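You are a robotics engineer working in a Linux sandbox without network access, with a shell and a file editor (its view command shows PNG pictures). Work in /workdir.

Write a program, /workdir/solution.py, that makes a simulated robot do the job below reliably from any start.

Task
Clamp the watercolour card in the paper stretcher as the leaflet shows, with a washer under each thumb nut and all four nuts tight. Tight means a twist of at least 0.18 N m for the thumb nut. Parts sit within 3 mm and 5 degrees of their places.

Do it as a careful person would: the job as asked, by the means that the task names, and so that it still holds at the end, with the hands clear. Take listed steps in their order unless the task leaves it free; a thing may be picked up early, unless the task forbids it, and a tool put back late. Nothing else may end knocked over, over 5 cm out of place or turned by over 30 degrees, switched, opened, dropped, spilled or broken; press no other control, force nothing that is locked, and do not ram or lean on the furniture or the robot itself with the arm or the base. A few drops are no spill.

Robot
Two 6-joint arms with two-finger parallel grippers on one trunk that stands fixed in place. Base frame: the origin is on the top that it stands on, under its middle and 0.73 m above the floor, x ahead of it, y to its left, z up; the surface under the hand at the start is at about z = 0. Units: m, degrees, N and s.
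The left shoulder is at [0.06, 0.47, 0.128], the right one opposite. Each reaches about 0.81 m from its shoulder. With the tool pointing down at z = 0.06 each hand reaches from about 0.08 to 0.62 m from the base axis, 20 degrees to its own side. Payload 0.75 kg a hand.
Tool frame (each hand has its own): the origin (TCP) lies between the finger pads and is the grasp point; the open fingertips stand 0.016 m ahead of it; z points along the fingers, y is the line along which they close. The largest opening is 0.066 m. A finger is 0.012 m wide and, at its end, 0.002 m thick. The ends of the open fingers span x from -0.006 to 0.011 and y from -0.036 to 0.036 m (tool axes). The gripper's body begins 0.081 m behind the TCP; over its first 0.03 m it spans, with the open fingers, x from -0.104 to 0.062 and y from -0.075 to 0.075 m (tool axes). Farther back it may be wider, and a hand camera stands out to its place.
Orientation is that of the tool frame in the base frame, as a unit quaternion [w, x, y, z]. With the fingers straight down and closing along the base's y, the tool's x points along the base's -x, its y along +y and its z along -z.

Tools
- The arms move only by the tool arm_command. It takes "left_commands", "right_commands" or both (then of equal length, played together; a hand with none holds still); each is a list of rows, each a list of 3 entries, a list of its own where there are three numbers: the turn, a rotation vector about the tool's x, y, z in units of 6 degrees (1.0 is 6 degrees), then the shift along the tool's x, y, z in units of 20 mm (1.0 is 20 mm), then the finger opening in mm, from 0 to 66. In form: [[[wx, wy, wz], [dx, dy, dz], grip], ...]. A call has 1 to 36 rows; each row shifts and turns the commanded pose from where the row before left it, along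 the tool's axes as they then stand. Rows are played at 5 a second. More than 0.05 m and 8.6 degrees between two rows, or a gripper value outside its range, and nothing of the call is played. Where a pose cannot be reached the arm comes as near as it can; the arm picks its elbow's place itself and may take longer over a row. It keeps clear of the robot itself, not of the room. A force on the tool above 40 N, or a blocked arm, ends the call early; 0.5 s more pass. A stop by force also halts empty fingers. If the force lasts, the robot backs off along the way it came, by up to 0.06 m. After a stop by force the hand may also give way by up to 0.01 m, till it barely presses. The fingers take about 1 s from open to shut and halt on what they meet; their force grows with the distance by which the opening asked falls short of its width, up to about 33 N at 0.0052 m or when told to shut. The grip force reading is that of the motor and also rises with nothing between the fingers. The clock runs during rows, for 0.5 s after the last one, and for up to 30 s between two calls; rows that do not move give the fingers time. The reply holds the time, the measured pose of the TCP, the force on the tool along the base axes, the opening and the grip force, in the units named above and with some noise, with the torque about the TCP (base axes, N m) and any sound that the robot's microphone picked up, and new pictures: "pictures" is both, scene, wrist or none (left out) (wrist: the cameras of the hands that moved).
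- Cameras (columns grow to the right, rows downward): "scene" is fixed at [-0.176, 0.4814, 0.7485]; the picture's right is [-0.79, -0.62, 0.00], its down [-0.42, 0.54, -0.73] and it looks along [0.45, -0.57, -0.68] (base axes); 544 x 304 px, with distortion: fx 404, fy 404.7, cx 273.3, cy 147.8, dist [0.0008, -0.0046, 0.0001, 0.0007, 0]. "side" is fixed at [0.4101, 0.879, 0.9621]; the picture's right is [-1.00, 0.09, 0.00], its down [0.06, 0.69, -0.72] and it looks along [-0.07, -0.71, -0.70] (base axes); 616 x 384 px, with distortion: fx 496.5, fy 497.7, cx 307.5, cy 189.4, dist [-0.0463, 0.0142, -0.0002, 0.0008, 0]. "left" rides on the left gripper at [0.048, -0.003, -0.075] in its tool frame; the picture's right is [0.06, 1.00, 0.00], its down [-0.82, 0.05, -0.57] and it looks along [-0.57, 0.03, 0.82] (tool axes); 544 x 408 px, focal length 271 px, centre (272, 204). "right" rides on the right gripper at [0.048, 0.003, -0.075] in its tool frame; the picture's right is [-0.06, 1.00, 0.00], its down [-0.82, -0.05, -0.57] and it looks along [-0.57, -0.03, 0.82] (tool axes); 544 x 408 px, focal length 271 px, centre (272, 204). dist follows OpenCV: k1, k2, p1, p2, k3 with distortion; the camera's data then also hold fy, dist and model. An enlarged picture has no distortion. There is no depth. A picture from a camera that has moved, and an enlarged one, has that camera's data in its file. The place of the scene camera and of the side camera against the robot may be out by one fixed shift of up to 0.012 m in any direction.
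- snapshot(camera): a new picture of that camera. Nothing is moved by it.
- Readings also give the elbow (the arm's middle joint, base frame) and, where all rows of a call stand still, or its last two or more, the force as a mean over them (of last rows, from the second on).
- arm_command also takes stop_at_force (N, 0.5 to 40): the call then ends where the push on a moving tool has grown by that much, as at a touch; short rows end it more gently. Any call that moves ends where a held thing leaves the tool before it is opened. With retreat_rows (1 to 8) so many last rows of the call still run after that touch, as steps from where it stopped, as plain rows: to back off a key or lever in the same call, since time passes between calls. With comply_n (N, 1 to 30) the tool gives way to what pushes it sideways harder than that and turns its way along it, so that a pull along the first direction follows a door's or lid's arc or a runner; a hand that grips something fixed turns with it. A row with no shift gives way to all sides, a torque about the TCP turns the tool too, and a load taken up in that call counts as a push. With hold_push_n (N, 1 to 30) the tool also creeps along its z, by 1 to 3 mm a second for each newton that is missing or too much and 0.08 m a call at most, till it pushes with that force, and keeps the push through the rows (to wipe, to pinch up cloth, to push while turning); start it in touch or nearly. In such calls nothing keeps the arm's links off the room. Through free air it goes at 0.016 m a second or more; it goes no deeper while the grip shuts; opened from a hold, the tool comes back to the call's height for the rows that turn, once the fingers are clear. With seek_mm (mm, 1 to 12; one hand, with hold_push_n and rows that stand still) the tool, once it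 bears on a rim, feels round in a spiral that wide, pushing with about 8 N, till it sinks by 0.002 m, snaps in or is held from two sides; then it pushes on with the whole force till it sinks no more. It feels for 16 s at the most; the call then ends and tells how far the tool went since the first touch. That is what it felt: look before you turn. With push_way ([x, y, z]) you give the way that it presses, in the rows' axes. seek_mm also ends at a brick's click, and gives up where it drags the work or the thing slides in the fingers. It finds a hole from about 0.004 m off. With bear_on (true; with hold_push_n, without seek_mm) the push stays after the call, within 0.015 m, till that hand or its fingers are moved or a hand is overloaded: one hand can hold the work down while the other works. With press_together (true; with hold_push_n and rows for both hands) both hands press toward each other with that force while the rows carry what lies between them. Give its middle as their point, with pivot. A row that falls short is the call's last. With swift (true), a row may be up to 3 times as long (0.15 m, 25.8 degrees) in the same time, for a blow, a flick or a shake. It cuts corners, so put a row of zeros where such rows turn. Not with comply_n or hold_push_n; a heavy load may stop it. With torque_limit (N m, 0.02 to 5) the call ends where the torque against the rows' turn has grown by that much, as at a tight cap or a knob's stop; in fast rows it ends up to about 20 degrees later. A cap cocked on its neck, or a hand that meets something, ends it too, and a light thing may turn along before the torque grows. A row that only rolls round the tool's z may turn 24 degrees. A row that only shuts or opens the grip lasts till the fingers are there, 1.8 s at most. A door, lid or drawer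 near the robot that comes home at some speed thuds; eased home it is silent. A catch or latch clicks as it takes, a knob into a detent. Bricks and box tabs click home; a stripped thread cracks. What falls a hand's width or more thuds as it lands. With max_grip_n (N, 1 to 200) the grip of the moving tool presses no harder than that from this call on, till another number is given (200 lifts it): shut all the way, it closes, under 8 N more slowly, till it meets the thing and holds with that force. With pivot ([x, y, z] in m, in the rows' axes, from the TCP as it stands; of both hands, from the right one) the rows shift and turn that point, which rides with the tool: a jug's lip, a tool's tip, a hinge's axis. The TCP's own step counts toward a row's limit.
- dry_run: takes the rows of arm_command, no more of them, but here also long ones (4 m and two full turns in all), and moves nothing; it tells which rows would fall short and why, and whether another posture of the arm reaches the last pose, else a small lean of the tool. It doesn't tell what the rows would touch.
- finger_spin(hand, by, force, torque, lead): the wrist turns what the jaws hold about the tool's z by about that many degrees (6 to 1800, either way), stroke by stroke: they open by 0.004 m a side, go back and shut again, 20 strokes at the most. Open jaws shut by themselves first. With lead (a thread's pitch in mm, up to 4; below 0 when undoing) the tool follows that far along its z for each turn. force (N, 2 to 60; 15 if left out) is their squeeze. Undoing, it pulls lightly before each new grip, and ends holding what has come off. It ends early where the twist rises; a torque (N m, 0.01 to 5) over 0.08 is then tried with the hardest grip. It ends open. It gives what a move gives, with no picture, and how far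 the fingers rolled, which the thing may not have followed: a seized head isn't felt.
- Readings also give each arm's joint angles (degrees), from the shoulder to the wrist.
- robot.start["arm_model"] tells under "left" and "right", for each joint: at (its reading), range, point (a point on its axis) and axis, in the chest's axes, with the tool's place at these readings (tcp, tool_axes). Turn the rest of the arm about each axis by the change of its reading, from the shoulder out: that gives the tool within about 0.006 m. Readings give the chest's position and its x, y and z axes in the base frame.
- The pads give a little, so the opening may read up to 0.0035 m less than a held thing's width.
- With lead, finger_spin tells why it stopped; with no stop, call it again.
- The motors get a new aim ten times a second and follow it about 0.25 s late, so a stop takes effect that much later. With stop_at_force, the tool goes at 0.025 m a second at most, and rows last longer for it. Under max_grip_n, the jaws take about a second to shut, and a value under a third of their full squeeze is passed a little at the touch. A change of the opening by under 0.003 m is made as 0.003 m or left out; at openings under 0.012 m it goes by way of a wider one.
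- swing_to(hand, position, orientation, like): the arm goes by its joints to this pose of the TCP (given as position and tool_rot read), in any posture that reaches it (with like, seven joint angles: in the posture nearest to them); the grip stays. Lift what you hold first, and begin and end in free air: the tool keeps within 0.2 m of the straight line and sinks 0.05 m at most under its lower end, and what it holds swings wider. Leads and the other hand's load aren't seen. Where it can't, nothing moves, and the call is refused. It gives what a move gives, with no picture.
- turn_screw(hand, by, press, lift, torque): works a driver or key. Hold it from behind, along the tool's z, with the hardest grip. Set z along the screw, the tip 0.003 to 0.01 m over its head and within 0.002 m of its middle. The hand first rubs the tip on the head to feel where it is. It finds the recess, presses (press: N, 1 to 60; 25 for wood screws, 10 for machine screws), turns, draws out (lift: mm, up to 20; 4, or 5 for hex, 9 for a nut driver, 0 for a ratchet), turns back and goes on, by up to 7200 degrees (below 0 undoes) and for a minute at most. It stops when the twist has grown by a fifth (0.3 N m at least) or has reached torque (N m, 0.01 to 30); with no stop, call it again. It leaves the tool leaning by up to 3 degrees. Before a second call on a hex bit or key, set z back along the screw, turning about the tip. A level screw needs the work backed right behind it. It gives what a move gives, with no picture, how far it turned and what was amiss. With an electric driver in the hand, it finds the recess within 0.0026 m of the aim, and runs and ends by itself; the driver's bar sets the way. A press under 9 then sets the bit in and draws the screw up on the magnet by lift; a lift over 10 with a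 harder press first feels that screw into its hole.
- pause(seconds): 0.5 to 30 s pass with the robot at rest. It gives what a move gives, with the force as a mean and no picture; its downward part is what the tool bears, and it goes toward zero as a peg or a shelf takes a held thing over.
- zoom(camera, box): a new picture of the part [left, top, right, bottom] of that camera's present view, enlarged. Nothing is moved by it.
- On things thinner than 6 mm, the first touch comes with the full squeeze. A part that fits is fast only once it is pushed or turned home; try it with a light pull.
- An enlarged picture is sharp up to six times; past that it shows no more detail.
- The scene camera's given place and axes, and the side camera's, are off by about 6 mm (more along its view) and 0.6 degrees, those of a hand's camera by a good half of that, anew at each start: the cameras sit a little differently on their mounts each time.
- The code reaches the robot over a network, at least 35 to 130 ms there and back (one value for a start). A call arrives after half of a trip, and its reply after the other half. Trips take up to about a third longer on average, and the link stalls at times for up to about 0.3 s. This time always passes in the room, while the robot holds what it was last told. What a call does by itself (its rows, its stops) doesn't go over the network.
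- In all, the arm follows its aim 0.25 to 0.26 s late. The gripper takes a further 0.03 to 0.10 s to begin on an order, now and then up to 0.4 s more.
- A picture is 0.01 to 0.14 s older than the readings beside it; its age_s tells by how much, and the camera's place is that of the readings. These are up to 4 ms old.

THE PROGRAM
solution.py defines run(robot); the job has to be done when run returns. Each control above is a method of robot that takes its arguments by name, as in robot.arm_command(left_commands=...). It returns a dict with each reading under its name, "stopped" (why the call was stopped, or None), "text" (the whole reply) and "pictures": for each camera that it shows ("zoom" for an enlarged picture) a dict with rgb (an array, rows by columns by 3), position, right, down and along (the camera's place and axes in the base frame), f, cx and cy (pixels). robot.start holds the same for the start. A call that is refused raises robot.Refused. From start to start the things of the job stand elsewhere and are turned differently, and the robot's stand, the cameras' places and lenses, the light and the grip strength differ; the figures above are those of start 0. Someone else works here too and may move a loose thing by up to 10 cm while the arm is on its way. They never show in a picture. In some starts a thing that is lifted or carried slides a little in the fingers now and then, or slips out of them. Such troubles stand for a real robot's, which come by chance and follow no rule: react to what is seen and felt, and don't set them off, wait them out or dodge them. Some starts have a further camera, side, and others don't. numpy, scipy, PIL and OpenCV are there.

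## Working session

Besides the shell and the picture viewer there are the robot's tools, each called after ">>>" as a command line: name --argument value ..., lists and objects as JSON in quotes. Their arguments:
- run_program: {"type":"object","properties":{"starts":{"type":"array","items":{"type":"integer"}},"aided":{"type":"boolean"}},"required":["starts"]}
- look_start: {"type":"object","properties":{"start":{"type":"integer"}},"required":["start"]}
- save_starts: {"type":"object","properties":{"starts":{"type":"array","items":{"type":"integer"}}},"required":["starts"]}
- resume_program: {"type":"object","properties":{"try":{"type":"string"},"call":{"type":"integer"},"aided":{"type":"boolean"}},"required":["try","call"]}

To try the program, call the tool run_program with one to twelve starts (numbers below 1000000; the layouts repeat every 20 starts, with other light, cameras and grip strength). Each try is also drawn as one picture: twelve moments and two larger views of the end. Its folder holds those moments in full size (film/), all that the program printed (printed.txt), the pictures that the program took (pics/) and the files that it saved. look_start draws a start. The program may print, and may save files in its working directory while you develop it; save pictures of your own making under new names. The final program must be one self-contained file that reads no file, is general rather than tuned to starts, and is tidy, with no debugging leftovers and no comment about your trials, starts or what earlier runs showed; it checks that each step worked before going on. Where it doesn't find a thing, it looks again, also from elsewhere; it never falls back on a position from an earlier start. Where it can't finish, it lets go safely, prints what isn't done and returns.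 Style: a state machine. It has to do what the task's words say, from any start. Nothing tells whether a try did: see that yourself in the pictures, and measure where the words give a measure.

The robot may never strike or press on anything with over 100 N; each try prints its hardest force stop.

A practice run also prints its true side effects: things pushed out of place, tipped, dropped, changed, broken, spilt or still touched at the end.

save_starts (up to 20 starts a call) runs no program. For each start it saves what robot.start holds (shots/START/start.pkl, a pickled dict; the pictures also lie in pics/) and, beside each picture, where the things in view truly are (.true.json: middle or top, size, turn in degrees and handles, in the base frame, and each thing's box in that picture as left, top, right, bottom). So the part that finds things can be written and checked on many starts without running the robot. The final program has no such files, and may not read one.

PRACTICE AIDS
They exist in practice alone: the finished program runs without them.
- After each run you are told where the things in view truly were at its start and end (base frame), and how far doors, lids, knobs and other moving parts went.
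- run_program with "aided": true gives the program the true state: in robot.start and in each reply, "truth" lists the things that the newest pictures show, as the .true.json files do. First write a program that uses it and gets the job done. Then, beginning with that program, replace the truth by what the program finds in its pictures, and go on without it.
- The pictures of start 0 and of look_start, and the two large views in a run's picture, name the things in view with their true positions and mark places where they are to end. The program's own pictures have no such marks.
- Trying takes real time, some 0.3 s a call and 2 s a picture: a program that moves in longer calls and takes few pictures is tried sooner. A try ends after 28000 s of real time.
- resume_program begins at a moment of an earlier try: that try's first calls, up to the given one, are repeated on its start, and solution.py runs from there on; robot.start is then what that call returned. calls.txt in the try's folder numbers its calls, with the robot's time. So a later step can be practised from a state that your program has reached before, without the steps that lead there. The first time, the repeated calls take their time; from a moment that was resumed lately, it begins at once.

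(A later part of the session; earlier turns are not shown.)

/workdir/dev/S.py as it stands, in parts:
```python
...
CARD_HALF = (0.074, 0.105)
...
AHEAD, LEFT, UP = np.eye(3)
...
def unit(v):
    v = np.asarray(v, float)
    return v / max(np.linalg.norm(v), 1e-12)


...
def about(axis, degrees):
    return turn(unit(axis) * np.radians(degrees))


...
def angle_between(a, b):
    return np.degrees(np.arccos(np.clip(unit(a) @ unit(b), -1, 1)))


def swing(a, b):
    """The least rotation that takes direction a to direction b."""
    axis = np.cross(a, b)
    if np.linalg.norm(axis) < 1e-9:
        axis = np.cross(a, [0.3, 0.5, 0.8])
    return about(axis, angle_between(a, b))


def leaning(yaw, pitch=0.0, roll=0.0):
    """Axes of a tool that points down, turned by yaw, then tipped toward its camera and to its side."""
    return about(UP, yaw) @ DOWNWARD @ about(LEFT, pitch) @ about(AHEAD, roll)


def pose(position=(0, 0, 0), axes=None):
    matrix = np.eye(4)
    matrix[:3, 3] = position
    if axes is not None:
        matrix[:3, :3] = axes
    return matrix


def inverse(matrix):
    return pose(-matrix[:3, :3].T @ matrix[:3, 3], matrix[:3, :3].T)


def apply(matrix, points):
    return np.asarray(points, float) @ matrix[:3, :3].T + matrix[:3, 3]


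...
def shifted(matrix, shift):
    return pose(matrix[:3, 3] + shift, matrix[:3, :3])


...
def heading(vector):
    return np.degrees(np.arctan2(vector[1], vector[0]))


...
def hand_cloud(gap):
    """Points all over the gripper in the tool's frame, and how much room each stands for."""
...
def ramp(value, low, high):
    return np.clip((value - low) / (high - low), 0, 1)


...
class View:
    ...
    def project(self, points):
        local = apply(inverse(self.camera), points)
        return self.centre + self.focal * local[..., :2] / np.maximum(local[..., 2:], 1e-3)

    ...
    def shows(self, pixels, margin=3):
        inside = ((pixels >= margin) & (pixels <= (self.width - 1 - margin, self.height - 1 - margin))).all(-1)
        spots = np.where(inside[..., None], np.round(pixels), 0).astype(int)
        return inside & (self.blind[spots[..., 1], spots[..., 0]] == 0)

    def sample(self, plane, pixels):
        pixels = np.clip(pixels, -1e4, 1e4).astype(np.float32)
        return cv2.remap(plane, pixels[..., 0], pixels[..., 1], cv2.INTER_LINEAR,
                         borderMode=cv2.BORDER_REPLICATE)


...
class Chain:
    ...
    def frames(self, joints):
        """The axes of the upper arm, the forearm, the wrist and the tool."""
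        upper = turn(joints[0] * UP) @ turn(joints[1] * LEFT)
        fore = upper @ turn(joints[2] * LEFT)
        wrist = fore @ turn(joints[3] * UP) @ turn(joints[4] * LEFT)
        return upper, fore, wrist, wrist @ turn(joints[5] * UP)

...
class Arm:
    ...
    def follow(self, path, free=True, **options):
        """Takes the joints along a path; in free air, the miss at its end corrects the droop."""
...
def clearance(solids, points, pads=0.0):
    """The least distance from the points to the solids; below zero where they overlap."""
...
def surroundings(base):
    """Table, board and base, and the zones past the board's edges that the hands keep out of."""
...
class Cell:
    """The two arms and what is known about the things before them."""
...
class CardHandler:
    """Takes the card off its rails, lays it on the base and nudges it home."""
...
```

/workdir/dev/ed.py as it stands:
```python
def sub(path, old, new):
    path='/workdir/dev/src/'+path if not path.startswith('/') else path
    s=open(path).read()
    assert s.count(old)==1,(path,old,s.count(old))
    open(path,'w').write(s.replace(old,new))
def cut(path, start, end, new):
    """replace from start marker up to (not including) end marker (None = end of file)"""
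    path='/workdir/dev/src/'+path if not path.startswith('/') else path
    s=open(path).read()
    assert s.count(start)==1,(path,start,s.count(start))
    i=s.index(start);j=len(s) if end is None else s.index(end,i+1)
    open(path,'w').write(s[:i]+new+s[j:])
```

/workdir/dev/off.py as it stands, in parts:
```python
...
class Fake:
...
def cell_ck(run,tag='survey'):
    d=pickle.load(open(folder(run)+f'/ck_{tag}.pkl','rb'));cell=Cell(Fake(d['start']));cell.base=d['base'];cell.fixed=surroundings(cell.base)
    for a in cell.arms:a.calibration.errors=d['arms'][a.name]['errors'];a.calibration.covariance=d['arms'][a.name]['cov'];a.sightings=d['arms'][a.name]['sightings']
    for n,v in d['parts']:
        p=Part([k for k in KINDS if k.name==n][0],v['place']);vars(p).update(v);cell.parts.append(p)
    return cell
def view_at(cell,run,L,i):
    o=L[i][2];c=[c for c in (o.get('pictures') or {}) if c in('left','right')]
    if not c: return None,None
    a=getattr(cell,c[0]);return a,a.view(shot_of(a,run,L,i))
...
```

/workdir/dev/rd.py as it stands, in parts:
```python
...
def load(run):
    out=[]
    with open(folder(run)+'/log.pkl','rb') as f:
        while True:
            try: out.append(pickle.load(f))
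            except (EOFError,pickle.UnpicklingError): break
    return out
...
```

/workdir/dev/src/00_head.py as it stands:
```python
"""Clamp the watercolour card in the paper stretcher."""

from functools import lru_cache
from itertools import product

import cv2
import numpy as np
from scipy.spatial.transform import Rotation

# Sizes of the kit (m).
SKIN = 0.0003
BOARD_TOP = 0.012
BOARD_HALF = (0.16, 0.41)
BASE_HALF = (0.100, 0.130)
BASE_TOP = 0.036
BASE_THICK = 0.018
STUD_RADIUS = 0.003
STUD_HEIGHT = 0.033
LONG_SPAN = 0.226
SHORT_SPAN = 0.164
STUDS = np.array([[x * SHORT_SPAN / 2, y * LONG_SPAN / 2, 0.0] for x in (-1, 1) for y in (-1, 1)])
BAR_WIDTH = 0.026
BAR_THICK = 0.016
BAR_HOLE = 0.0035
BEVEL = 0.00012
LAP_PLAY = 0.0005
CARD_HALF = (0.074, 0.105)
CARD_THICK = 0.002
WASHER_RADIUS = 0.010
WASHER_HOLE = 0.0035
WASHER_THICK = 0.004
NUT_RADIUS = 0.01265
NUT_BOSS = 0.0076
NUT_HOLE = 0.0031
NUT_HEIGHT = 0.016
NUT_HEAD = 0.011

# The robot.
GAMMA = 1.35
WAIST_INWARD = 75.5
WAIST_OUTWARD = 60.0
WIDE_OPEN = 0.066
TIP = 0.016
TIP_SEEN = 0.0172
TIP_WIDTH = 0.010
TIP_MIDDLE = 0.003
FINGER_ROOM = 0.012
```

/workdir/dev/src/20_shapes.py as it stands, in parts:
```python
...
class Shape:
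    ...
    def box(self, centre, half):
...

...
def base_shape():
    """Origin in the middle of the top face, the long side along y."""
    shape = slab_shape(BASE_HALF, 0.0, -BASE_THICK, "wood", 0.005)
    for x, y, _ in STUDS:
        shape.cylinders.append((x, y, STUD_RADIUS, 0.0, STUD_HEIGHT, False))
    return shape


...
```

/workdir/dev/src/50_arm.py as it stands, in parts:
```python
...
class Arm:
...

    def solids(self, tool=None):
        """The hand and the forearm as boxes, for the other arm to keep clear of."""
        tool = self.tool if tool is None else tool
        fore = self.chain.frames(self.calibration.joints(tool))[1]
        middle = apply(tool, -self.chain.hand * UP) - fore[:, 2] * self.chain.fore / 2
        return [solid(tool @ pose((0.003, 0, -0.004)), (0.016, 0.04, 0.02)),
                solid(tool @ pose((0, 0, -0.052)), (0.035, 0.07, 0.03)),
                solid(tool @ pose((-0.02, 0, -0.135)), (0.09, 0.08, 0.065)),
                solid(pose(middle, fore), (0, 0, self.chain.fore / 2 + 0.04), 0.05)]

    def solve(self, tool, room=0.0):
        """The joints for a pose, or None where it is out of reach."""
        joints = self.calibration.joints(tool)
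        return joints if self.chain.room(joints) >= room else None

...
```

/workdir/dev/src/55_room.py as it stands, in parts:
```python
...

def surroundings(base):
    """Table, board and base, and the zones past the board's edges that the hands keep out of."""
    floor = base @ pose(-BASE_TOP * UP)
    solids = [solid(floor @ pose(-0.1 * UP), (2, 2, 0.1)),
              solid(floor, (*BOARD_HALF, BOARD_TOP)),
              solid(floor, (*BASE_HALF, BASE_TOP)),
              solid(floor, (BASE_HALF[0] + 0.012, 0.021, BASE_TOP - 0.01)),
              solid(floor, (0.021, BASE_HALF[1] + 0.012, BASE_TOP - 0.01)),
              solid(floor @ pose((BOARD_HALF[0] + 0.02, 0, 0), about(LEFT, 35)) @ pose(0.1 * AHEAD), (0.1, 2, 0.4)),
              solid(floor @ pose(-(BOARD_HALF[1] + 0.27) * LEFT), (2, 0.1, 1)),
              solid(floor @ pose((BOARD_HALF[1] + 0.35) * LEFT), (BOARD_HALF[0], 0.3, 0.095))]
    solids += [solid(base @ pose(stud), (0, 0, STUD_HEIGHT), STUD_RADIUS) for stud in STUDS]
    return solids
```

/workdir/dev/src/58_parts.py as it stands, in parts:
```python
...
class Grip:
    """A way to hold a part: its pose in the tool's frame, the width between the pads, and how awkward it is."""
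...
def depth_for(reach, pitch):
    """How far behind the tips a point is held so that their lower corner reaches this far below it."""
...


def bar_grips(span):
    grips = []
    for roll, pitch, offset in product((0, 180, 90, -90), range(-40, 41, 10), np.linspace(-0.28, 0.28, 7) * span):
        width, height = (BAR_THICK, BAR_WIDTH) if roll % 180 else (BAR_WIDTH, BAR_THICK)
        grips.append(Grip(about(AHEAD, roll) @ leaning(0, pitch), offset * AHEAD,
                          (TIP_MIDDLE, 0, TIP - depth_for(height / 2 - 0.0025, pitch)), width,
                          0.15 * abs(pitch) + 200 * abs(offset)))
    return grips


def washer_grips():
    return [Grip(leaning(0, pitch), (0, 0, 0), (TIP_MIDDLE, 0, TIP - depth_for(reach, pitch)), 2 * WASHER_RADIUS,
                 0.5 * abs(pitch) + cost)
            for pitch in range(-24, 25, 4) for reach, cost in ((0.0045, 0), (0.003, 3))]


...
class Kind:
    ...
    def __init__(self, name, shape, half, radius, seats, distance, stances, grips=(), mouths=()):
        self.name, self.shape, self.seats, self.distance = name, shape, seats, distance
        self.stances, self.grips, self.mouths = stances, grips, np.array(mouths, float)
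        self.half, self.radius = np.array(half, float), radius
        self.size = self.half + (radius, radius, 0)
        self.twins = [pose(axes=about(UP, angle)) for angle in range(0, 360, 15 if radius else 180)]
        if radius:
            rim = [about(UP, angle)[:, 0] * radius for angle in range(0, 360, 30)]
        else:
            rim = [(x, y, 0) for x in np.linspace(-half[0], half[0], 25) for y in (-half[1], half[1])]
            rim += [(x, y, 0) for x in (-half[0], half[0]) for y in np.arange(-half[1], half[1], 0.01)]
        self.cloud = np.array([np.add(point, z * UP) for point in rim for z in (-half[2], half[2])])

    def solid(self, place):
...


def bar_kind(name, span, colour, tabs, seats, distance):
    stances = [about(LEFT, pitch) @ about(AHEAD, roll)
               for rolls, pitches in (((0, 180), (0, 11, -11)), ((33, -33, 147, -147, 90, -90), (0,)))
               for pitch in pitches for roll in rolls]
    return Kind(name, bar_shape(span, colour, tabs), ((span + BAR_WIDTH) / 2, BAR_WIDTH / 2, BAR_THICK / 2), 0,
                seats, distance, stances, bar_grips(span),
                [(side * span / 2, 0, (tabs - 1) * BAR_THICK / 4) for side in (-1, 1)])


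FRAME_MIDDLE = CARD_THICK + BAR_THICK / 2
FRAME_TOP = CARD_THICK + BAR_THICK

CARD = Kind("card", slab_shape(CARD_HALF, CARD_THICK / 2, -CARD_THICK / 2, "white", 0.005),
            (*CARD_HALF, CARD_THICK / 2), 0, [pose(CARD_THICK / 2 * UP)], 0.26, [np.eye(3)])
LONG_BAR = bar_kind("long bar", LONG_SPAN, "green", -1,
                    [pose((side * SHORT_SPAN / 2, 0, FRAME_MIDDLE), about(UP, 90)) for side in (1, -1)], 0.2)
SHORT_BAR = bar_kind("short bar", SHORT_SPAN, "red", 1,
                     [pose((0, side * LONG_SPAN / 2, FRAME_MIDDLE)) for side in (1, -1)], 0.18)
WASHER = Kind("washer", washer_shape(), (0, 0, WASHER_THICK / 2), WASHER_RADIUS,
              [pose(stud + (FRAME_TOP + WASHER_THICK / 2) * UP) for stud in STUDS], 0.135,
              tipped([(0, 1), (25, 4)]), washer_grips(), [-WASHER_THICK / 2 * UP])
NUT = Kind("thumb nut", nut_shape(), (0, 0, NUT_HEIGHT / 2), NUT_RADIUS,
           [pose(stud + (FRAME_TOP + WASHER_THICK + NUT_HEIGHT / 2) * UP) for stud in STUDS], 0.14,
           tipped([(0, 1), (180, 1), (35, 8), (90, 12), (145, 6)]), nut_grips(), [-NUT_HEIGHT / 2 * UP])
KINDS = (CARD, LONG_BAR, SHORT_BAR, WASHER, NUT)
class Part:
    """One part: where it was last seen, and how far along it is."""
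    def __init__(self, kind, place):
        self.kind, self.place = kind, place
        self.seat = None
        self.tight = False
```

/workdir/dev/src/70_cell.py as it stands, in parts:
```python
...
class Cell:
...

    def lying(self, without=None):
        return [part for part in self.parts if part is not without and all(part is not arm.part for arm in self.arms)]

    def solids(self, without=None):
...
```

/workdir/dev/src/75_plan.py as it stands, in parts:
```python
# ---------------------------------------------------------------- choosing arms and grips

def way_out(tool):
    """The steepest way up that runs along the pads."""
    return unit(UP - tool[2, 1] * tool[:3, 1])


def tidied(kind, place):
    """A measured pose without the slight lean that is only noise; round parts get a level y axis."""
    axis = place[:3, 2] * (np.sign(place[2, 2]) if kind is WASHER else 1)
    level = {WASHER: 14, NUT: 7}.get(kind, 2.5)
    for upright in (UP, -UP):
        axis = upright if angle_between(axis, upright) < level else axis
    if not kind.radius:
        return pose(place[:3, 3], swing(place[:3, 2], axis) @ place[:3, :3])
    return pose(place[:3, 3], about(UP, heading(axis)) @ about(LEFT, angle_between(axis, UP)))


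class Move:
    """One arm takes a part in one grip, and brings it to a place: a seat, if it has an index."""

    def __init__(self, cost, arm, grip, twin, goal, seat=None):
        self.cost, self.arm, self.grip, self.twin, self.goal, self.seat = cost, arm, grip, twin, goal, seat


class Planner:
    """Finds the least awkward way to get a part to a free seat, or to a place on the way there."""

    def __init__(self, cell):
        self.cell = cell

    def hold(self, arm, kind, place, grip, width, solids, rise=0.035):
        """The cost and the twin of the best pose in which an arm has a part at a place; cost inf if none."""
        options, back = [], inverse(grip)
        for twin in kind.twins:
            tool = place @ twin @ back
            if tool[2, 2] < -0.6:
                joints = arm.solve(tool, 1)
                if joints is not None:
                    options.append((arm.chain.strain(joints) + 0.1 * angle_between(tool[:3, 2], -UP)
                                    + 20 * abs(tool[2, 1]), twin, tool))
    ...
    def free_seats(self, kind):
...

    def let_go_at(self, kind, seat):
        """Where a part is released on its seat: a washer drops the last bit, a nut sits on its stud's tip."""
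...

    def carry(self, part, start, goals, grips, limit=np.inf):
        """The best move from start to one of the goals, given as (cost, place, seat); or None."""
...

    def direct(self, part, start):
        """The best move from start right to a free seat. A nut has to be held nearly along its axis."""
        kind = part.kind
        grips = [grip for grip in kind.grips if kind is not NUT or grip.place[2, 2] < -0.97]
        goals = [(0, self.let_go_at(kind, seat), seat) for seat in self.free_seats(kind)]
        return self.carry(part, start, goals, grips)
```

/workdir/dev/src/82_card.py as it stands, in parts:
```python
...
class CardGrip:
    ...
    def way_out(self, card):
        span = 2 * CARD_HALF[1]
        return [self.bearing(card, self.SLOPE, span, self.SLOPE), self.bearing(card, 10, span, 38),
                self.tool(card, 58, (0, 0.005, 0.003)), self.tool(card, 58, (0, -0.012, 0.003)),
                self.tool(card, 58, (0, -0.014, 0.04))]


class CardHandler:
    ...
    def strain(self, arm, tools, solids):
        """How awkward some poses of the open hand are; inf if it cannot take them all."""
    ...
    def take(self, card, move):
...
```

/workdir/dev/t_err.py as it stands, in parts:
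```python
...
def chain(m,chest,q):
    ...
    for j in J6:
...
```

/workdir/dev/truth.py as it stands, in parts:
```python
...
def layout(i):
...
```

View /workdir/dev/m.png

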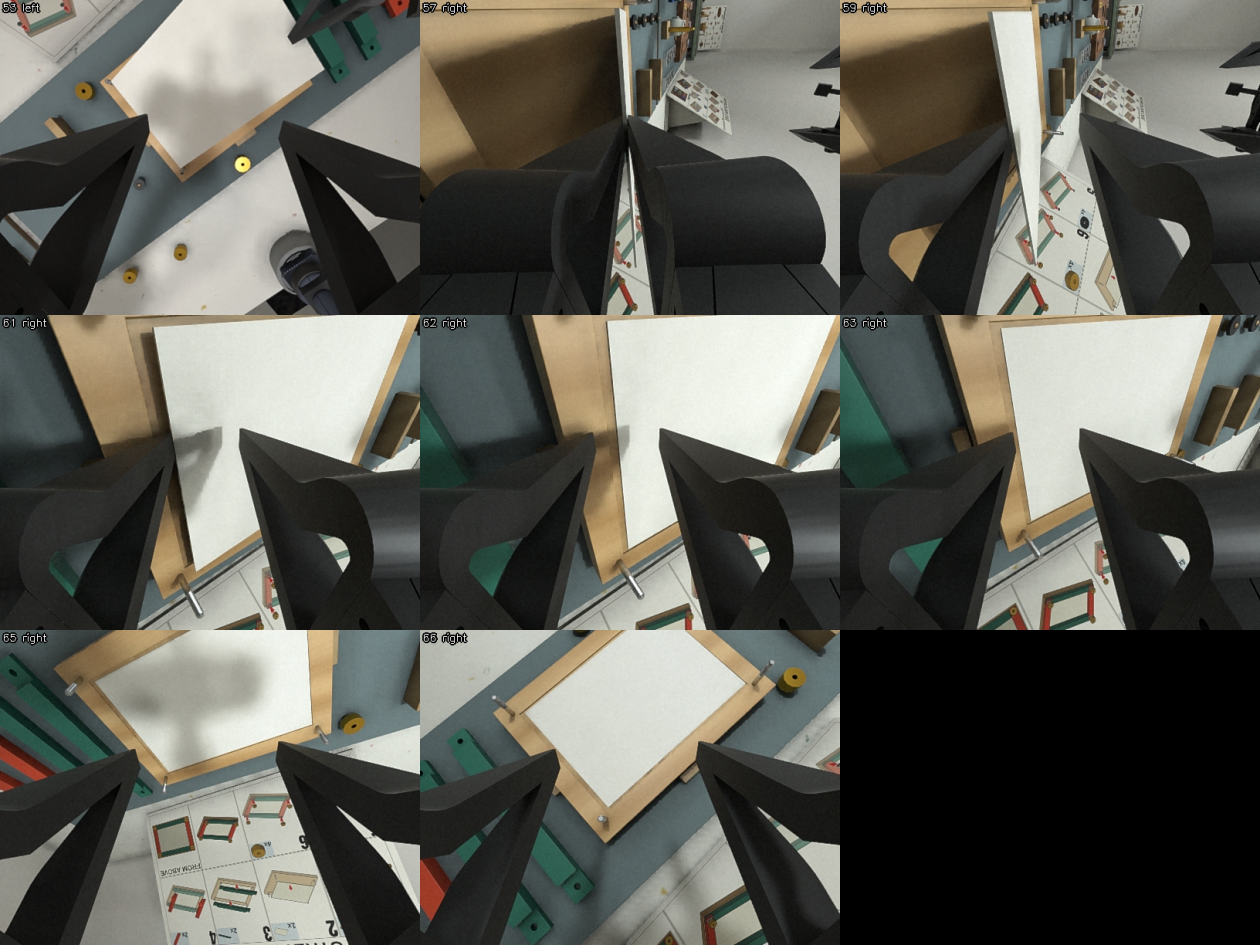

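```bash
cd /workdir/dev && cat > t_fix.py <<'E'
from off import *
run='014_start3';L=load(run);cell=cell_ck(run)
prof={}
for i in list(range(2,13))+list(range(15,26)):
    a,v=view_at(cell,run,L,i)
    if v is None: continue
    eye=apply(inverse(cell.base),v.camera[:3,3]);out=[]
    for ax,sg in ((0,1),(0,-1),(1,1),(1,-1)):
        d=np.arange(-0.004,0.008,0.0001)+CARD_HALF[ax];t=np.arange(-0.06,0.06,0.002)
        P=np.zeros((len(d),len(t),3));P[...,ax]=sg*d[:,None];P[...,1-ax]=t
        px=v.project(apply(cell.base,P));ok=v.shows(px).all(0)
        if ok.sum()<15: out.append('      -      ');continue
        g=v.sample(v.image,px)[:,ok].sum(2).mean(1);k=g.argmin()
        slope=(sg*eye[ax]-CARD_HALF[ax])/eye[2]
        out.append('%5.1f %3.0f %5.2f'%(d[k]*1000,np.median(g)-g[k],slope))
    print(i,' | '.join(out))
E
python3 t_fix.py
```

```text
4  81.9  10  0.12 |  76.5  79 -0.60 | 108.0  15  0.19 | 107.5  42 -0.87
5  76.5  64 -0.60 |  77.1  64 -0.04 | 107.6  82 -0.49 |       -      
6  76.5  47 -0.69 |  77.1  24  0.15 | 107.9  39 -0.04 | 107.6  45 -0.71
7  76.8  31 -0.35 |  76.8  53 -0.17 | 108.3  32  0.17 | 107.0  32 -0.92
8  76.8  75 -1.09 |  76.3  21  0.19 |       -       | 107.4  54 -1.53
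9  76.7  73 -0.63 |  76.7  41 -0.07 |       -       | 107.2  51 -1.02
10  76.5  51 -0.66 |  76.8  35 -0.05 | 107.6   4  0.56 | 106.1  37 -1.56
11  81.9  10  0.11 |  76.4  88 -0.81 | 108.1  10  0.52 | 106.4  35 -1.51
12  76.8  18 -0.13 |  76.8  62 -0.38 | 107.7  33  0.00 | 107.5  49 -0.72
17  76.7  59 -0.69 |  77.0  17  0.20 | 107.5 110 -0.80 | 107.8   6  0.10
18  76.8  54 -0.22 |  76.8 104 -0.40 | 107.8 183 -0.45 | 107.7  36 -0.43
19  76.9  72 -0.33 |  76.6  68 -0.32 | 108.1 134 -0.17 | 107.3  62 -0.75
20  81.9   8  0.11 |  76.6 104 -0.82 | 106.6  72 -1.58 | 108.2   9  0.56
21  76.8  51 -0.64 |  76.7  53 -0.06 | 106.4  70 -1.60 | 107.7   8  0.60
22  76.7  46 -0.50 |  77.0  37 -0.01 | 107.4  90 -0.64 | 107.9  15 -0.08
23  77.0  33 -0.04 |  76.6 145 -0.67 | 107.3 113 -1.07 |       -      
24  76.7  87 -0.87 |  77.0  58  0.16 | 107.3 167 -0.74 | 108.2  33 -0.27
25  76.9  21  0.12 |  76.6 104 -0.63 | 107.6 128 -0.51 | 107.8  31 -0.21
```

```bash
cd /workdir
cat > /tmp/e5.py <<'E'
import sys; sys.path.insert(0,'/workdir/dev')
from ed import *
sub('00_head.py','STUD_RADIUS = 0.003\n','RECESS_HALF = (0.077, 0.108)\nSTUD_RADIUS = 0.003\n')
sub('20_shapes.py','''-BASE_THICK, "wood", 0.005)
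''','''-BASE_THICK, "wood", 0.005)
    shape.boxes = []
    shape.box([0, 0, -BASE_THICK / 2 - CARD_THICK], [*BASE_HALF, BASE_THICK / 2 - CARD_THICK])
''')
sub('58_parts.py','''FRAME_MIDDLE = CARD_THICK + BAR_THICK / 2
FRAME_TOP = CARD_THICK + BAR_THICK

''','')
s=open('/workdir/dev/src/58_parts.py').read().replace('FRAME_MIDDLE','BAR_THICK / 2').replace('FRAME_TOP','BAR_THICK').replace('[pose(CARD_THICK / 2 * UP)]','[pose(-CARD_THICK / 2 * UP)]')
s=s.replace('''        self.tight = False
''','''        self.tight = False
        self.setbacks = 0
''')
open('/workdir/dev/src/58_parts.py','w').write(s)
cut('75_plan.py','    def direct(self',None,'''    def seat_goals(self, kind):
        return [(0, self.let_go_at(kind, seat), seat) for seat in self.free_seats(kind)]

    def direct(self, part):
        """The best move right to a free seat. A nut has to be held nearly along its axis."""
        grips = [grip for grip in part.kind.grips if part.kind is not NUT or grip.place[2, 2] < -0.97]
        return self.carry(part, part.place, self.seat_goals(part.kind), grips)

    def spots(self, part):
        """Free and flat spots on the table, the board and the card, each with a cost."""
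        cell, solids = self.cell, self.cell.solids(part)
        disc = np.array([about(UP, angle)[:, 0] * 0.017 for angle in range(0, 360, 45)])
        for x, y, (level, cost) in product(np.arange(-0.225, 0.12, 0.03), np.arange(-0.3, 0.36, 0.025),
                                           ((BOARD_TOP, 0), (0, 3), (BASE_TOP, 15))):
            spot = apply(cell.base, (x, y, level - BASE_TOP))
            if (clearance(solids, spot[None] + 0.03 * UP) > 0.024 and clearance(solids, spot + disc + 0.004 * UP) > 0.003
                    and all(clearance(cell.fixed, point[None]) < 0 for point in spot + disc - 0.002 * UP)):
                yield cost + 20 * np.linalg.norm(spot - part.place[:3, 3]), spot

    def rests(self, part, stances, onward):
        """The best places to lay a part down in one of some stances, for one of (cost, arm, grip) to follow."""
        kind, solids, goals = part.kind, self.cell.solids(part), []
        for cost, spot in sorted(self.spots(part), key=lambda option: option[0]):
            for axes in stances if len(goals) < 8 or cost < goals[7][0] else ():
                place = pose(spot - (kind.cloud @ axes.T)[:, 2].min() * UP, axes)
                further = min((extra + self.hold(arm, kind, place, grip.place, grip.width, solids)[0]
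                               for extra, arm, grip in onward), default=np.inf)
                if further < np.inf:
                    goals.append((cost + further + self.RELAY, shifted(place, 0.0015 * UP), None))
                    goals.sort(key=lambda goal: goal[0])
        return goals[:16]

    def plan(self, part):
        """The next move of a bar, washer or nut: to its seat, or to lie upright or at least on its side."""
        kind, move = part.kind, self.direct(part)
        if not kind.radius or (move and move.cost < self.RELAY + 15):
            return move
        solids, onward = self.cell.solids(part), []
        for arm in self.cell.arms:
            grips = sorted(kind.grips, key=lambda grip: grip.cost)[:1] + [
                grip for grip in kind.grips if 0.96 < -grip.place[2, 2] < 0.99 and grip.cost < 8][::3]
            cost, grip = min(((grip.cost + self.hold(arm, kind, goal, grip.place, grip.width, solids)[0], grip)
                              for grip in grips for _, goal, _ in self.seat_goals(kind)), key=lambda option: option[0])
            onward += [(cost, arm, grip)] * (cost < np.inf)
        move = self.carry(part, part.place, self.rests(part, [np.eye(3)], onward), kind.grips,
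                          move.cost - 5 if move else np.inf) or move
        if move or kind is WASHER:
            return move
        halfway = [grip for grip in kind.grips if abs(angle_between(grip.place[:3, 2], -UP) - 45) < 1 and grip.cost < 8]
        stances = [about(UP, yaw) @ about(LEFT, 90) for yaw in range(0, 360, 45)]
        goals = self.rests(part, stances, [(0, arm, grip) for arm in self.cell.arms for grip in halfway[::2]])
        return self.carry(part, part.place, goals, kind.grips)


''')
sub('75_plan.py','''    def __init__(self, cell):
        self.cell = cell
''','''    RELAY = 20

    def __init__(self, cell):
        self.cell = cell
''')
E
python3 /tmp/e5.py; python3 dev/build.py --lib; cd dev; cat > t_plan.py <<'E'
from off import *
S.say=print
NAME={'watercolour card':CARD,'long clamp bar':LONG_BAR,'short clamp bar':SHORT_BAR,'washer':WASHER,'thumb nut':NUT}
def world(k):
    st=pickle.load(open(f'/workdir/shots/{k}/start.pkl','rb'));cell=Cell(Fake(st))
    cell.base=pose([0.36,truth.yb(k),BASE_TOP]);cell.fixed=surroundings(cell.base)
    cell.fixed.append(solid(pose([0.42,truth.yb(k)+0.28,0]),(0.08,0.066,0.04)))
    for t in truth.layout(k):
        kind=NAME.get(t['name'])
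        if not kind: continue
        c=np.array(t['centre']);R=about(UP,t['yaw'])
        if kind is CARD: R=np.eye(3)
        elif kind is NUT and t['tilt']:
            s=-1 if t['tilt']<80 else (1 if hash((k,t['yaw']))%2 else -1)
            R=about(LEFT,s*t['tilt'])
        elif t['tilt']>100 or 25<t['tilt']: R=R@about(AHEAD,t['tilt']*(1 if abs(t['yaw'])<90 else -1))
        elif t['tilt']: R=R@about(LEFT,-t['tilt']*np.sign(R[1,0]))
        cell.parts.append(Part(kind,tidied(kind,pose(c,R))))
    return cell
def show(m,p): return f"{m.arm.name[0]} c{m.cost:.0f} p{angle_between(m.grip.place[:3,2],-UP):.0f} o{m.grip.place[0,3]*1000:.0f} ->"+(f"seat{m.seat}" if m.seat is not None else f"({m.goal[0,3]*1000:.0f},{m.goal[1,3]*1000:.0f},{m.goal[2,3]*1000:.0f} t{angle_between(m.goal[:3,2],UP):.0f})")
if __name__=='__main__':
  for k in map(int,sys.argv[1:]):
    cell=world(k);pl=Planner(cell);print('layout',k,truth.yb(k))
    for kind in KINDS:
        for p in sorted([p for p in cell.parts if p.kind is kind],key=lambda p:abs(p.place[1,3])):
            s=f'  {kind.name} {(p.place[:3,3]*1000).round()} t{angle_between(p.place[:3,2],UP):.0f}: ';t0=time.time()
            if kind is CARD:
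                m=CardHandler(cell,None).plan(p);s+=f'{m.arm.name} {m.cost:.0f}' if m else 'NONE';p.place=cell.base@CARD.seats[0];p.seat=0
            else:
              for n in range(5):
                m=pl.plan(p)
                if not m: s+='NONE';m=Move(0,0,0,0,0,pl.free_seats(kind)[0])
                else: s+=show(m,p)+' | '
                if m.seat is not None: p.seat=m.seat;p.place=cell.base@kind.seats[m.seat];break
                p.place=tidied(kind,shifted(m.goal,-0.0015*UP))
            print(s,'%.1fs'%(time.time()-t0),flush=True)
E
(python3 t_plan.py 1 15 > /tmp/a.txt &  python3 t_plan.py 12 11 >/tmp/b.txt; wait; cat /tmp/a.txt /tmp/b.txt)
```

```text
layout 1 -0.108
  card [420. 172.  41.] t0: NONE 3.2s
  long bar [ 360. -293.   20.] t0: r c14 p0 o3 ->seat1 |  0.3s
  long bar [ 422. -532.   14.] t34: NONE 0.3s
  short bar [ 314. -395.   20.] t0: r c13 p0 o3 ->seat1 |  0.3s
  short bar [ 360. -473.   20.] t0: r c19 p10 o3 ->seat0 |  0.3s
  washer [300.  86.  22.] t0: l c6 p0 o3 ->seat1 |  0.7s
  washer [300. 143.  22.] t0: l c19 p16 o3 ->seat3 |  1.2s
layout 12 -0.008
  card [420. 272.  41.] t0: NONE 3.1s
  long bar [ 360. -193.   20.] t0: r c14 p0 o3 ->seat1 |  0.3s
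  long bar [ 360. -253.   20.] t0: r c25 p20 o3 ->seat0 |  0.5s
  short bar [ 360. -313.   20.] t0: r c17 p0 o18 ->seat1 |  0.5s
  short bar [ 307. -428.   18.] t9: NONE 0.3s
  washer [300. 186.  22.] t0: l c6 p0 o3 ->seat1 |  0.9s
  washer [300. 243.  22.] t0: l c6 p0 o3 ->seat3 |  0.6s
  washer [300. 300.  22.] t0: l c30 p24 o3 ->seat0 |  0.8sTraceback (most recent call last):
  File "/workdir/dev/t_plan.py", line 31, in <module>
    m=pl.plan(p)
  File "/workdir/dev/S.py", line 1557, in plan
    onward += [(cost, arm, grip)] * (cost < np.inf)
              ~~~~~~~~~~~~~~~~~~~~^~~~~~~~~~~~~~~~~
TypeError: can't multiply sequence by non-int of type 'numpy.bool'
Traceback (most recent call last):
  File "/workdir/dev/t_plan.py", line 31, in <module>
    m=pl.plan(p)
  File "/workdir/dev/S.py", line 1557, in plan
    onward += [(cost, arm, grip)] * (cost < np.inf)
              ~~~~~~~~~~~~~~~~~~~~^~~~~~~~~~~~~~~~~
TypeError: can't multiply sequence by non-int of type 'numpy.bool'
```

```bash
cd /workdir && cat > /tmp/e6.py <<'E'
import sys; sys.path.insert(0,'/workdir/dev')
from ed import *
sub('82_card.py','''self.tool(card, 58, (0, 0.005, 0.003)), self.tool(card, 58, (0, -0.012, 0.003)),''','''self.tool(card, 58, (0, 0.005, 0.004)), self.tool(card, 58, (0, -0.012, 0.004)),''')
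cut('58_parts.py','def bar_grips(','def washer_grips','''def bar_grips(span):
    """Grips on every face; those from which the hand's camera sees the bar's far end are better."""
    grips = []
    for roll, pitch, offset, short in product((0, 180, 90, -90), range(-40, 41, 10), np.linspace(-0.28, 0.28, 7) * span,
                                              (0.0025, 0.006, 0.009)):
        width, height = (BAR_THICK, BAR_WIDTH) if roll % 180 else (BAR_WIDTH, BAR_THICK)
        grip = Grip(about(AHEAD, roll) @ leaning(0, pitch), offset * AHEAD,
                    (TIP_MIDDLE, 0, TIP - depth_for(height / 2 - short, pitch)), width,
                    0.15 * abs(pitch) + 200 * abs(offset) + 2000 * (short - 0.0025))
        grip.cost += 12 * (angle_between(apply(grip.place, (span + BAR_WIDTH) / 2 * AHEAD) - LENS, UP) > 69)
        grips.append(grip)
    return grips


''')
sub('00_head.py','FINGER_ROOM = 0.012\n','FINGER_ROOM = 0.012\nLENS = (0.048, 0.0, -0.075)\n')
sub('58_parts.py','self.stances, self.grips, self.mouths = stances, grips, np.array(mouths, float)','''self.stances, self.mouths = stances, np.array(mouths, float)
        self.grips = sorted(grips, key=lambda grip: grip.cost)''')
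sub('58_parts.py','''        self.cloud = np.array([np.add''','''        self.cloud = np.array([np.add''')
cut('50_arm.py','    def solids(self, tool=None)','    def solve(self, tool','''    def solids(self):
        """The hand and the forearm as boxes, for the other arm to keep clear of."""
        fore = self.chain.frames(self.joints)[1]
        middle = apply(self.tool, -self.chain.hand * UP) - fore[:, 2] * self.chain.fore / 2
        return hand_solids(self.tool) + [solid(pose(middle, fore), (0, 0, self.chain.fore / 2 + 0.04), 0.05)]

''')
sub('55_room.py','def surroundings(','''def hand_solids(tool):
    """Fingertips, fingers and body of a nearly shut hand."""
    return [solid(tool @ pose((0.002, 0, -0.002)), (0.017, 0.035, 0.018)),
            solid(tool @ pose((0, 0, -0.05)), (0.033, 0.06, 0.03)),
            solid(tool @ pose((-0.02, 0, -0.135)), (0.088, 0.08, 0.06))]


def surroundings(''')
open('/workdir/dev/src/75_plan.py','w').write('''# ---------------------------------------------------------------- choosing arms and grips

def way_out(tool):
    """The steepest way up that runs along the pads; straight back if they lie nearly level."""
    return unit(UP - tool[2, 1] * tool[:3, 1]) if abs(tool[2, 1]) < 0.65 else -tool[:3, 2]


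def tidied(kind, place):
    """A measured pose without the slight lean that is only noise; round parts get a level y axis."""
    axis = place[:3, 2] * (np.sign(place[2, 2]) if kind is WASHER else 1)
    level = {WASHER: 14, NUT: 7}.get(kind, 2.5)
    for upright in (UP, -UP):
        axis = upright if angle_between(axis, upright) < level else axis
    if not kind.radius:
        return pose(place[:3, 3], swing(place[:3, 2], axis) @ place[:3, :3])
    return pose(place[:3, 3], about(UP, heading(axis)) @ about(LEFT, angle_between(axis, UP)))


def cheapest(options, default=None):
    return min(options, key=lambda option: option[0], default=default)


class Move:
    """One arm takes a part in one grip and brings it to a goal: a seat, a place to rest, or the other hand."""

    def __init__(self, cost, arm, grip, twin, goal, seat=None, aloft=False):
        self.cost, self.arm, self.grip, self.twin = cost, arm, grip, twin
        self.goal, self.seat, self.aloft = goal, seat, aloft


class Planner:
    """Finds the least awkward way to get a part to a free seat, or to a place on the way there."""

    RELAY = 20
    HOVER = 0.03

    def __init__(self, cell):
        self.cell = cell

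    def hold(self, arm, kind, place, grip, solids, rise=HOVER, lowest=-0.6):
        """The cost and the twin of the best pose in which an arm has a part at a place; cost inf if none."""
        options, back = [], inverse(grip.place)
        for twin in kind.twins:
            tool = place @ twin @ back
            joints = arm.solve(tool, 1) if tool[2, 2] < lowest else None
            if joints is not None:
                options.append((arm.chain.strain(joints) + 0.1 * angle_between(tool[:3, 2], -UP)
                                + 20 * abs(tool[2, 1]), twin, tool))
        best = (np.inf, None)
        points, pads = hand_cloud(round(grip.width + FINGER_ROOM, 3))
        for cost, twin, tool in sorted(options, key=lambda option: option[0]):
            above = arm.solve(shifted(tool, rise * way_out(tool)), 0) if cost < best[0] else None
            if above is not None:
                room = min(clearance(solids, apply(shifted(tool, height * way_out(tool)), points), pads)
                           for height in (0.002 * (kind is WASHER), 0.02))
                if room > 0:
                    best = cheapest([best, (cost + 0.5 * arm.chain.strain(above) + 12 * ramp(room, 0.005, 0), twin)])
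        return best

    def seat_goals(self, kind):
        """Where a part is let go at each free seat: a washer drops the last bit, a nut is still high on its stud."""
        taken = [part.seat for part in self.cell.parts if part.kind is kind]
        return [(0, shifted(self.cell.base @ seat, {WASHER: 0.003, NUT: 0.006}.get(kind, 0) * UP), index)
                for index, seat in enumerate(kind.seats) if index not in taken]

    def carry(self, part, goals, grips, limit=np.inf):
        """The best move to one of the goals, which are given as (cost, place, seat); or None."""
        kind, solids, best = part.kind, self.cell.solids(part), None
        giver = self.cell.holder(part)
        around = {"solids": solids + giver.solids(), "lowest": 0.5} if giver else {"solids": solids}
        for grip, arm in product(grips, self.cell.arms):
            if arm is not giver and goals and grip.cost + goals[0][0] < limit:
                taking, twin = self.hold(arm, kind, part.place, grip, **around)
                for cost, goal, seat in goals:
                    cost += grip.cost + taking
                    if cost < limit:
                        cost += self.hold(arm, kind, goal, grip, solids)[0]
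                    if cost < limit:
                        best, limit = Move(cost, arm, grip, twin, goal, seat), cost
        return best

    def seating_grips(self, part, arm, grips):
        """Those of the grips in which an arm can seat a part, as (cost, arm, grip), the best first."""
        solids, goals = self.cell.solids(part), self.seat_goals(part.kind)
        options = [(grip.cost + min(self.hold(arm, part.kind, goal, grip, solids)[0] for _, goal, _ in goals), arm, grip)
                   for grip in grips]
        return sorted((option for option in options if option[0] < np.inf), key=lambda option: option[0])

    def rests(self, part, stances, onward):
        """The best free and flat places to lay a part in some stance, for one of (cost, arm, grip) to follow."""
        cell, kind, solids, spots, goals = self.cell, part.kind, self.cell.solids(part), [], []
        for x, y, (level, cost) in product(np.arange(-0.225, 0.12, 0.03), np.arange(-0.3, 0.36, 0.02),
                                           ((BOARD_TOP, 0), (0, 3), (BASE_TOP, 15))):
            spot = apply(cell.base, (x, y, level - BASE_TOP))
            if clearance(solids, spot[None] + 0.03 * UP) > 0.024 and clearance(cell.fixed, spot[None] - 0.002 * UP) < 0:
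                spots.append((cost + 20 * np.linalg.norm(spot - part.place[:3, 3]), spot))
        for (cost, spot), stance in product(sorted(spots, key=lambda option: option[0]), stances):
            axes = cell.base[:3, :3] @ stance
            outline = (kind.cloud * (1 + 0.005 / kind.size)) @ axes.T * (1, 1, 0) + spot
            if ((len(goals) < 12 or cost + self.RELAY < goals[11][0]) and clearance(solids, outline + 0.005 * UP) > 0.003
                    and all(clearance(cell.fixed, point[None]) < 0 for point in outline[::6] - 0.002 * UP)):
                place = pose(spot - (kind.cloud @ axes.T)[:, 2].min() * UP, axes)
                further = min((extra + self.hold(arm, kind, place, grip, solids)[0] for extra, arm, grip in onward),
                              default=np.inf)
                if further < np.inf:
                    goals.append((cost + further + self.RELAY, shifted(place, 0.0015 * UP), None))
                    goals.sort(key=lambda goal: goal[0])
        return goals[:24]

    def meeting(self, part):
        """A move that holds a bar out in the air, so that the other hand can take it by another face."""
        cell, kind, pairs = self.cell, part.kind, []
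        points, pads = hand_cloud(round(BAR_WIDTH + FINGER_ROOM, 3))
        for giver in cell.arms:
            takes = [(grip.cost, grip, *self.hold(giver, kind, part.place, grip, cell.solids(part))) for grip in kind.grips]
            takes = sorted((take for take in takes if take[2] < np.inf), key=lambda take: take[0] + take[2])
            puts = self.seating_grips(part, cell.other(giver), kind.grips)
            for (own, first, taking, twin), (putting, _, second), other in product(takes[:40], puts[:40], kind.twins):
                tools = inverse(first.place), other @ inverse(second.place)
                if clearance(hand_solids(tools[0]), apply(tools[1], points), pads) > 0.012:
                    pairs.append((own + taking + putting, giver, first, twin, tools))
        best = None
        for cost, giver, grip, twin, tools in sorted(pairs, key=lambda pair: pair[0])[:20]:
            for y, yaw, roll in product((-0.05, 0, 0.05), range(0, 360, 45), range(0, 360, 45)):
                place = pose((cell.base[0, 3] - 0.03, y, 0.18), about(UP, yaw) @ about(AHEAD, roll))
                hands = [(arm, place @ tool) for arm, tool in zip((giver, cell.other(giver)), tools)]
                if all(tool[2, 2] < 0.1 and tool[1, 2] * arm.chain.side < 0.1 and arm.solve(tool, 8) is not None
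                       for arm, tool in hands):
                    total = cost + sum(arm.chain.strain(arm.solve(tool)) for arm, tool in hands)
                    if not best or total < best.cost:
                        best = Move(total, giver, grip, twin, place, aloft=True)
        return best

    def plan(self, part):
        """The next move of a bar, washer or nut. A nut can only be seated when held nearly along its axis."""
        kind = part.kind
        seating = [grip for grip in kind.grips if grip.place[2, 2] < (-0.97 if kind is NUT else -0.5)]
        move = self.carry(part, self.seat_goals(kind), seating)
        if self.cell.holder(part) or (move and move.cost < self.RELAY + 20):
            return move
        onward = [option for arm in self.cell.arms for option in self.seating_grips(part, arm, seating[:40])[:3]]
        stances = [np.eye(3)] if kind.radius else [np.eye(3), about(UP, 90)]
        move = self.carry(part, self.rests(part, stances, onward), kind.grips, move.cost - 5 if move else np.inf) or move
        if move or kind is WASHER:
            return move
        if kind is not NUT:
            return self.meeting(part)
        onward = [(0, arm, grip) for arm, grip in product(self.cell.arms, kind.grips)
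                  if abs(angle_between(grip.place[:3, 2], -UP) - 45) < 1 and grip.cost < 8]
        stances = [about(UP, yaw) @ about(LEFT, 90) for yaw in range(0, 360, 45)]
        return self.carry(part, self.rests(part, stances, onward), kind.grips)


''')
sub('70_cell.py','''    def lying(self, without=None):
        return [part for part in self.parts if part is not without and all(part is not arm.part for arm in self.arms)]
''','''    def holder(self, part):
        return next((arm for arm in self.arms if arm.part is part), None)

    def lying(self, without=None):
        return [part for part in self.parts if part is not without and not self.holder(part)]
''')
sub('/workdir/dev/t_plan.py',"m=Move(0,0,0,0,0,pl.free_seats(kind)[0])","m=Move(0,0,0,0,0,pl.seat_goals(kind)[0][2])")
sub('/workdir/dev/t_plan.py',"""                if m.seat is not None: p.seat""","""                for a in cell.arms:a.part=None
                if m.aloft:
                    a=m.arm;a.part=p;a.grip=m.grip.place;a.joints=a.solve(m.goal@inverse(m.grip.place));p.place=m.goal;s+=str(np.degrees(a.joints).round());continue
                if m.seat is not None: p.seat""")
E
python3 /tmp/e6.py; python3 dev/build.py --lib; cd dev; (python3 t_plan.py 1 15 > /tmp/a.txt &  python3 t_plan.py 12 11 >/tmp/b.txt; wait; cat /tmp/a.txt /tmp/b.txt)
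```

```text
layout 1 -0.108
  card [420. 172.  41.] t0: right 25 2.8s
  long bar [ 360. -293.   20.] t0: r c9 p0 o3 ->seat1 |  0.1s
  long bar [ 422. -532.   14.] t34: r c36 p0 o3 ->seat0 |  0.9s
  short bar [ 314. -395.   20.] t0: r c8 p0 o3 ->seat1 |  0.2s
  short bar [ 360. -473.   20.] t0: r c14 p10 o3 ->seat0 |  0.3s
  washer [300.  86.  22.] t0: l c6 p0 o3 ->seat1 |  0.6s
  washer [300. 143.  22.] t0: l c19 p16 o3 ->seat3 |  1.1s
  washer [300. 200.  22.] t0: l c54 p0 o3 ->(285,52,16 t0) | r c21 p8 o3 ->seat0 |  38.6s
  washer [300. 257.  22.] t0: l c58 p0 o3 ->(225,32,16 t0) | r c21 p0 o3 ->seat2 |  37.4s
  thumb nut [154.  93.   8.] t0: l c15 p5 o1 ->seat1 |  0.6s
  thumb nut [184. 128.  12.] t90: l c47 p85 o5 ->(285,172,26 t90) | r c61 p40 o1 ->(345,-288,22 t0) | r c3 p0 o1 ->seat2 |  129.1s
  thumb nut [ 186. -199.   12.] t90: r c46 p90 o0 ->(255,-388,26 t90) | r c50 p40 o1 ->(255,-408,22 t0) | r c3 p0 o1 ->seat0 |  120.6s
  thumb nut [156. 247.   8.] t0: l c21 p10 o2 ->seat3 |  0.7s
layout 15 -0.058
  card [420. 222.  41.] t0: right 26 2.4s
  long bar [ 296. -301.   20.] t0: r c9 p0 o3 ->seat1 |  0.1s
  long bar [ 409. -489.   15.] t13: r c19 p10 o24 ->seat0 |  0.3s
  short bar [ 339. -380.   20.] t0: r c11 p0 o3 ->seat1 |  0.3s
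  short bar [ 360. -423.   20.] t0: r c29 p20 o3 ->seat0 |  0.4s
  washer [300. 136.  22.] t0: l c6 p0 o3 ->seat1 |  0.7s
  washer [300. 193.  22.] t0: l c12 p8 o3 ->seat3 |  0.7s
  washer [300. 250.  22.] t0: l c60 p0 o3 ->(225,-18,16 t0) | r c20 p0 o3 ->seat0 |  35.8s
  washer [300. 307.  22.] t0: l c62 p0 o3 ->(225,-18,16 t0) | r c20 p0 o3 ->seat2 |  34.2s
  thumb nut [184.  60.   8.] t0: l c12 p0 o1 ->seat1 |  1.3s
  thumb nut [493. 100.  20.] t0: l c9 p10 o2 ->seat3 |  0.8s
  thumb nut [162. 175.   8.] t180: l c87 p135 o1 ->(255,222,26 t90) | r c63 p40 o1 ->(345,-238,22 t0) | r c3 p0 o1 ->seat0 |  118.2s
  thumb nut [159. 241.   8.] t0: l c46 p0 o1 ->(225,-18,22 t0) | r c9 p0 o1 ->seat2 |  28.1s
layout 12 -0.008
  card [420. 272.  41.] t0: right 45 2.9s
  long bar [ 360. -193.   20.] t0: r c9 p0 o3 ->seat1 |  0.1s
  long bar [ 360. -253.   20.] t0: r c20 p20 o3 ->seat0 |  0.5s
  short bar [ 360. -313.   20.] t0: r c12 p0 o18 ->seat1 |  0.4s
  short bar [ 307. -428.   18.] t9: r c66 p0 o-12 ->(345,12,46 t0) | l c10 p0 o3 ->seat0 |  4.3s
  washer [300. 186.  22.] t0: l c6 p0 o3 ->seat1 |  0.9s
  washer [300. 243.  22.] t0: l c5 p0 o3 ->seat3 |  0.6s
  washer [300. 300.  22.] t0: l c30 p24 o3 ->seat0 |  0.7s
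  washer [300. 357.  22.] t0: l c66 p4 o3 ->(225,-68,16 t0) | r c18 p0 o3 ->seat2 |  30.6s
  thumb nut [178.  72.   8.] t0: l c12 p0 o1 ->seat1 |  1.1s
  thumb nut [513. 274.  20.] t0: l c13 p5 o1 ->seat3 |  1.2s
  thumb nut [240. 316.  20.] t0: l c51 p5 o1 ->(225,-68,22 t0) | r c6 p0 o1 ->seat0 |  25.4s
  thumb nut [147. 351.   8.] t0: l c50 p10 o1 ->(225,-48,22 t0) | r c7 p0 o1 ->seat2 |  22.2s
layout 11 -0.108
  card [420. 172.  41.] t0: right 25 2.7s
  long bar [ 180. -152.   10.] t180: r c63 p180 o66 ->(330,50,180 t90) | [ 42.  43.  82. 117.  56. -43.]l c53 p30 o3 ->seat1 |  5.2s
  long bar [ 360. -353.   20.] t0: r c9 p0 o3 ->seat0 |  0.1s
  short bar [ 360. -413.   20.] t0: r c9 p0 o3 ->seat1 |  0.1s
  short bar [ 384. -543.   14.] t31: r c50 p20 o32 ->seat0 |  2.5s
  washer [300.  86.  22.] t0: l c6 p0 o3 ->seat1 |  0.8s
  washer [300. 143.  22.] t0: l c19 p16 o3 ->seat3 |  1.4s
  washer [300. 200.  22.] t0: l c54 p0 o3 ->(285,52,16 t0) | r c21 p8 o3 ->seat0 |  42.5s
  washer [300. 257.  22.] t0: l c59 p0 o3 ->(225,12,16 t0) | r c20 p0 o3 ->seat2 |  33.1s
  thumb nut [504. -30.  20.] t0: r c33 p10 o1 ->seat2 |  0.3s
  thumb nut [232.  56.  20.] t0: l c5 p0 o1 ->seat1 |  0.9s
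  thumb nut [189. 177.  10.] t25: l c48 p25 o1 ->(285,52,22 t0) | r c9 p5 o1 ->seat0 |  45.1s
  thumb nut [185. 259.  12.] t90: l c87 p45 o1 ->(225,172,22 t0) | l c20 p10 o2 ->seat3 |  40.2s
```

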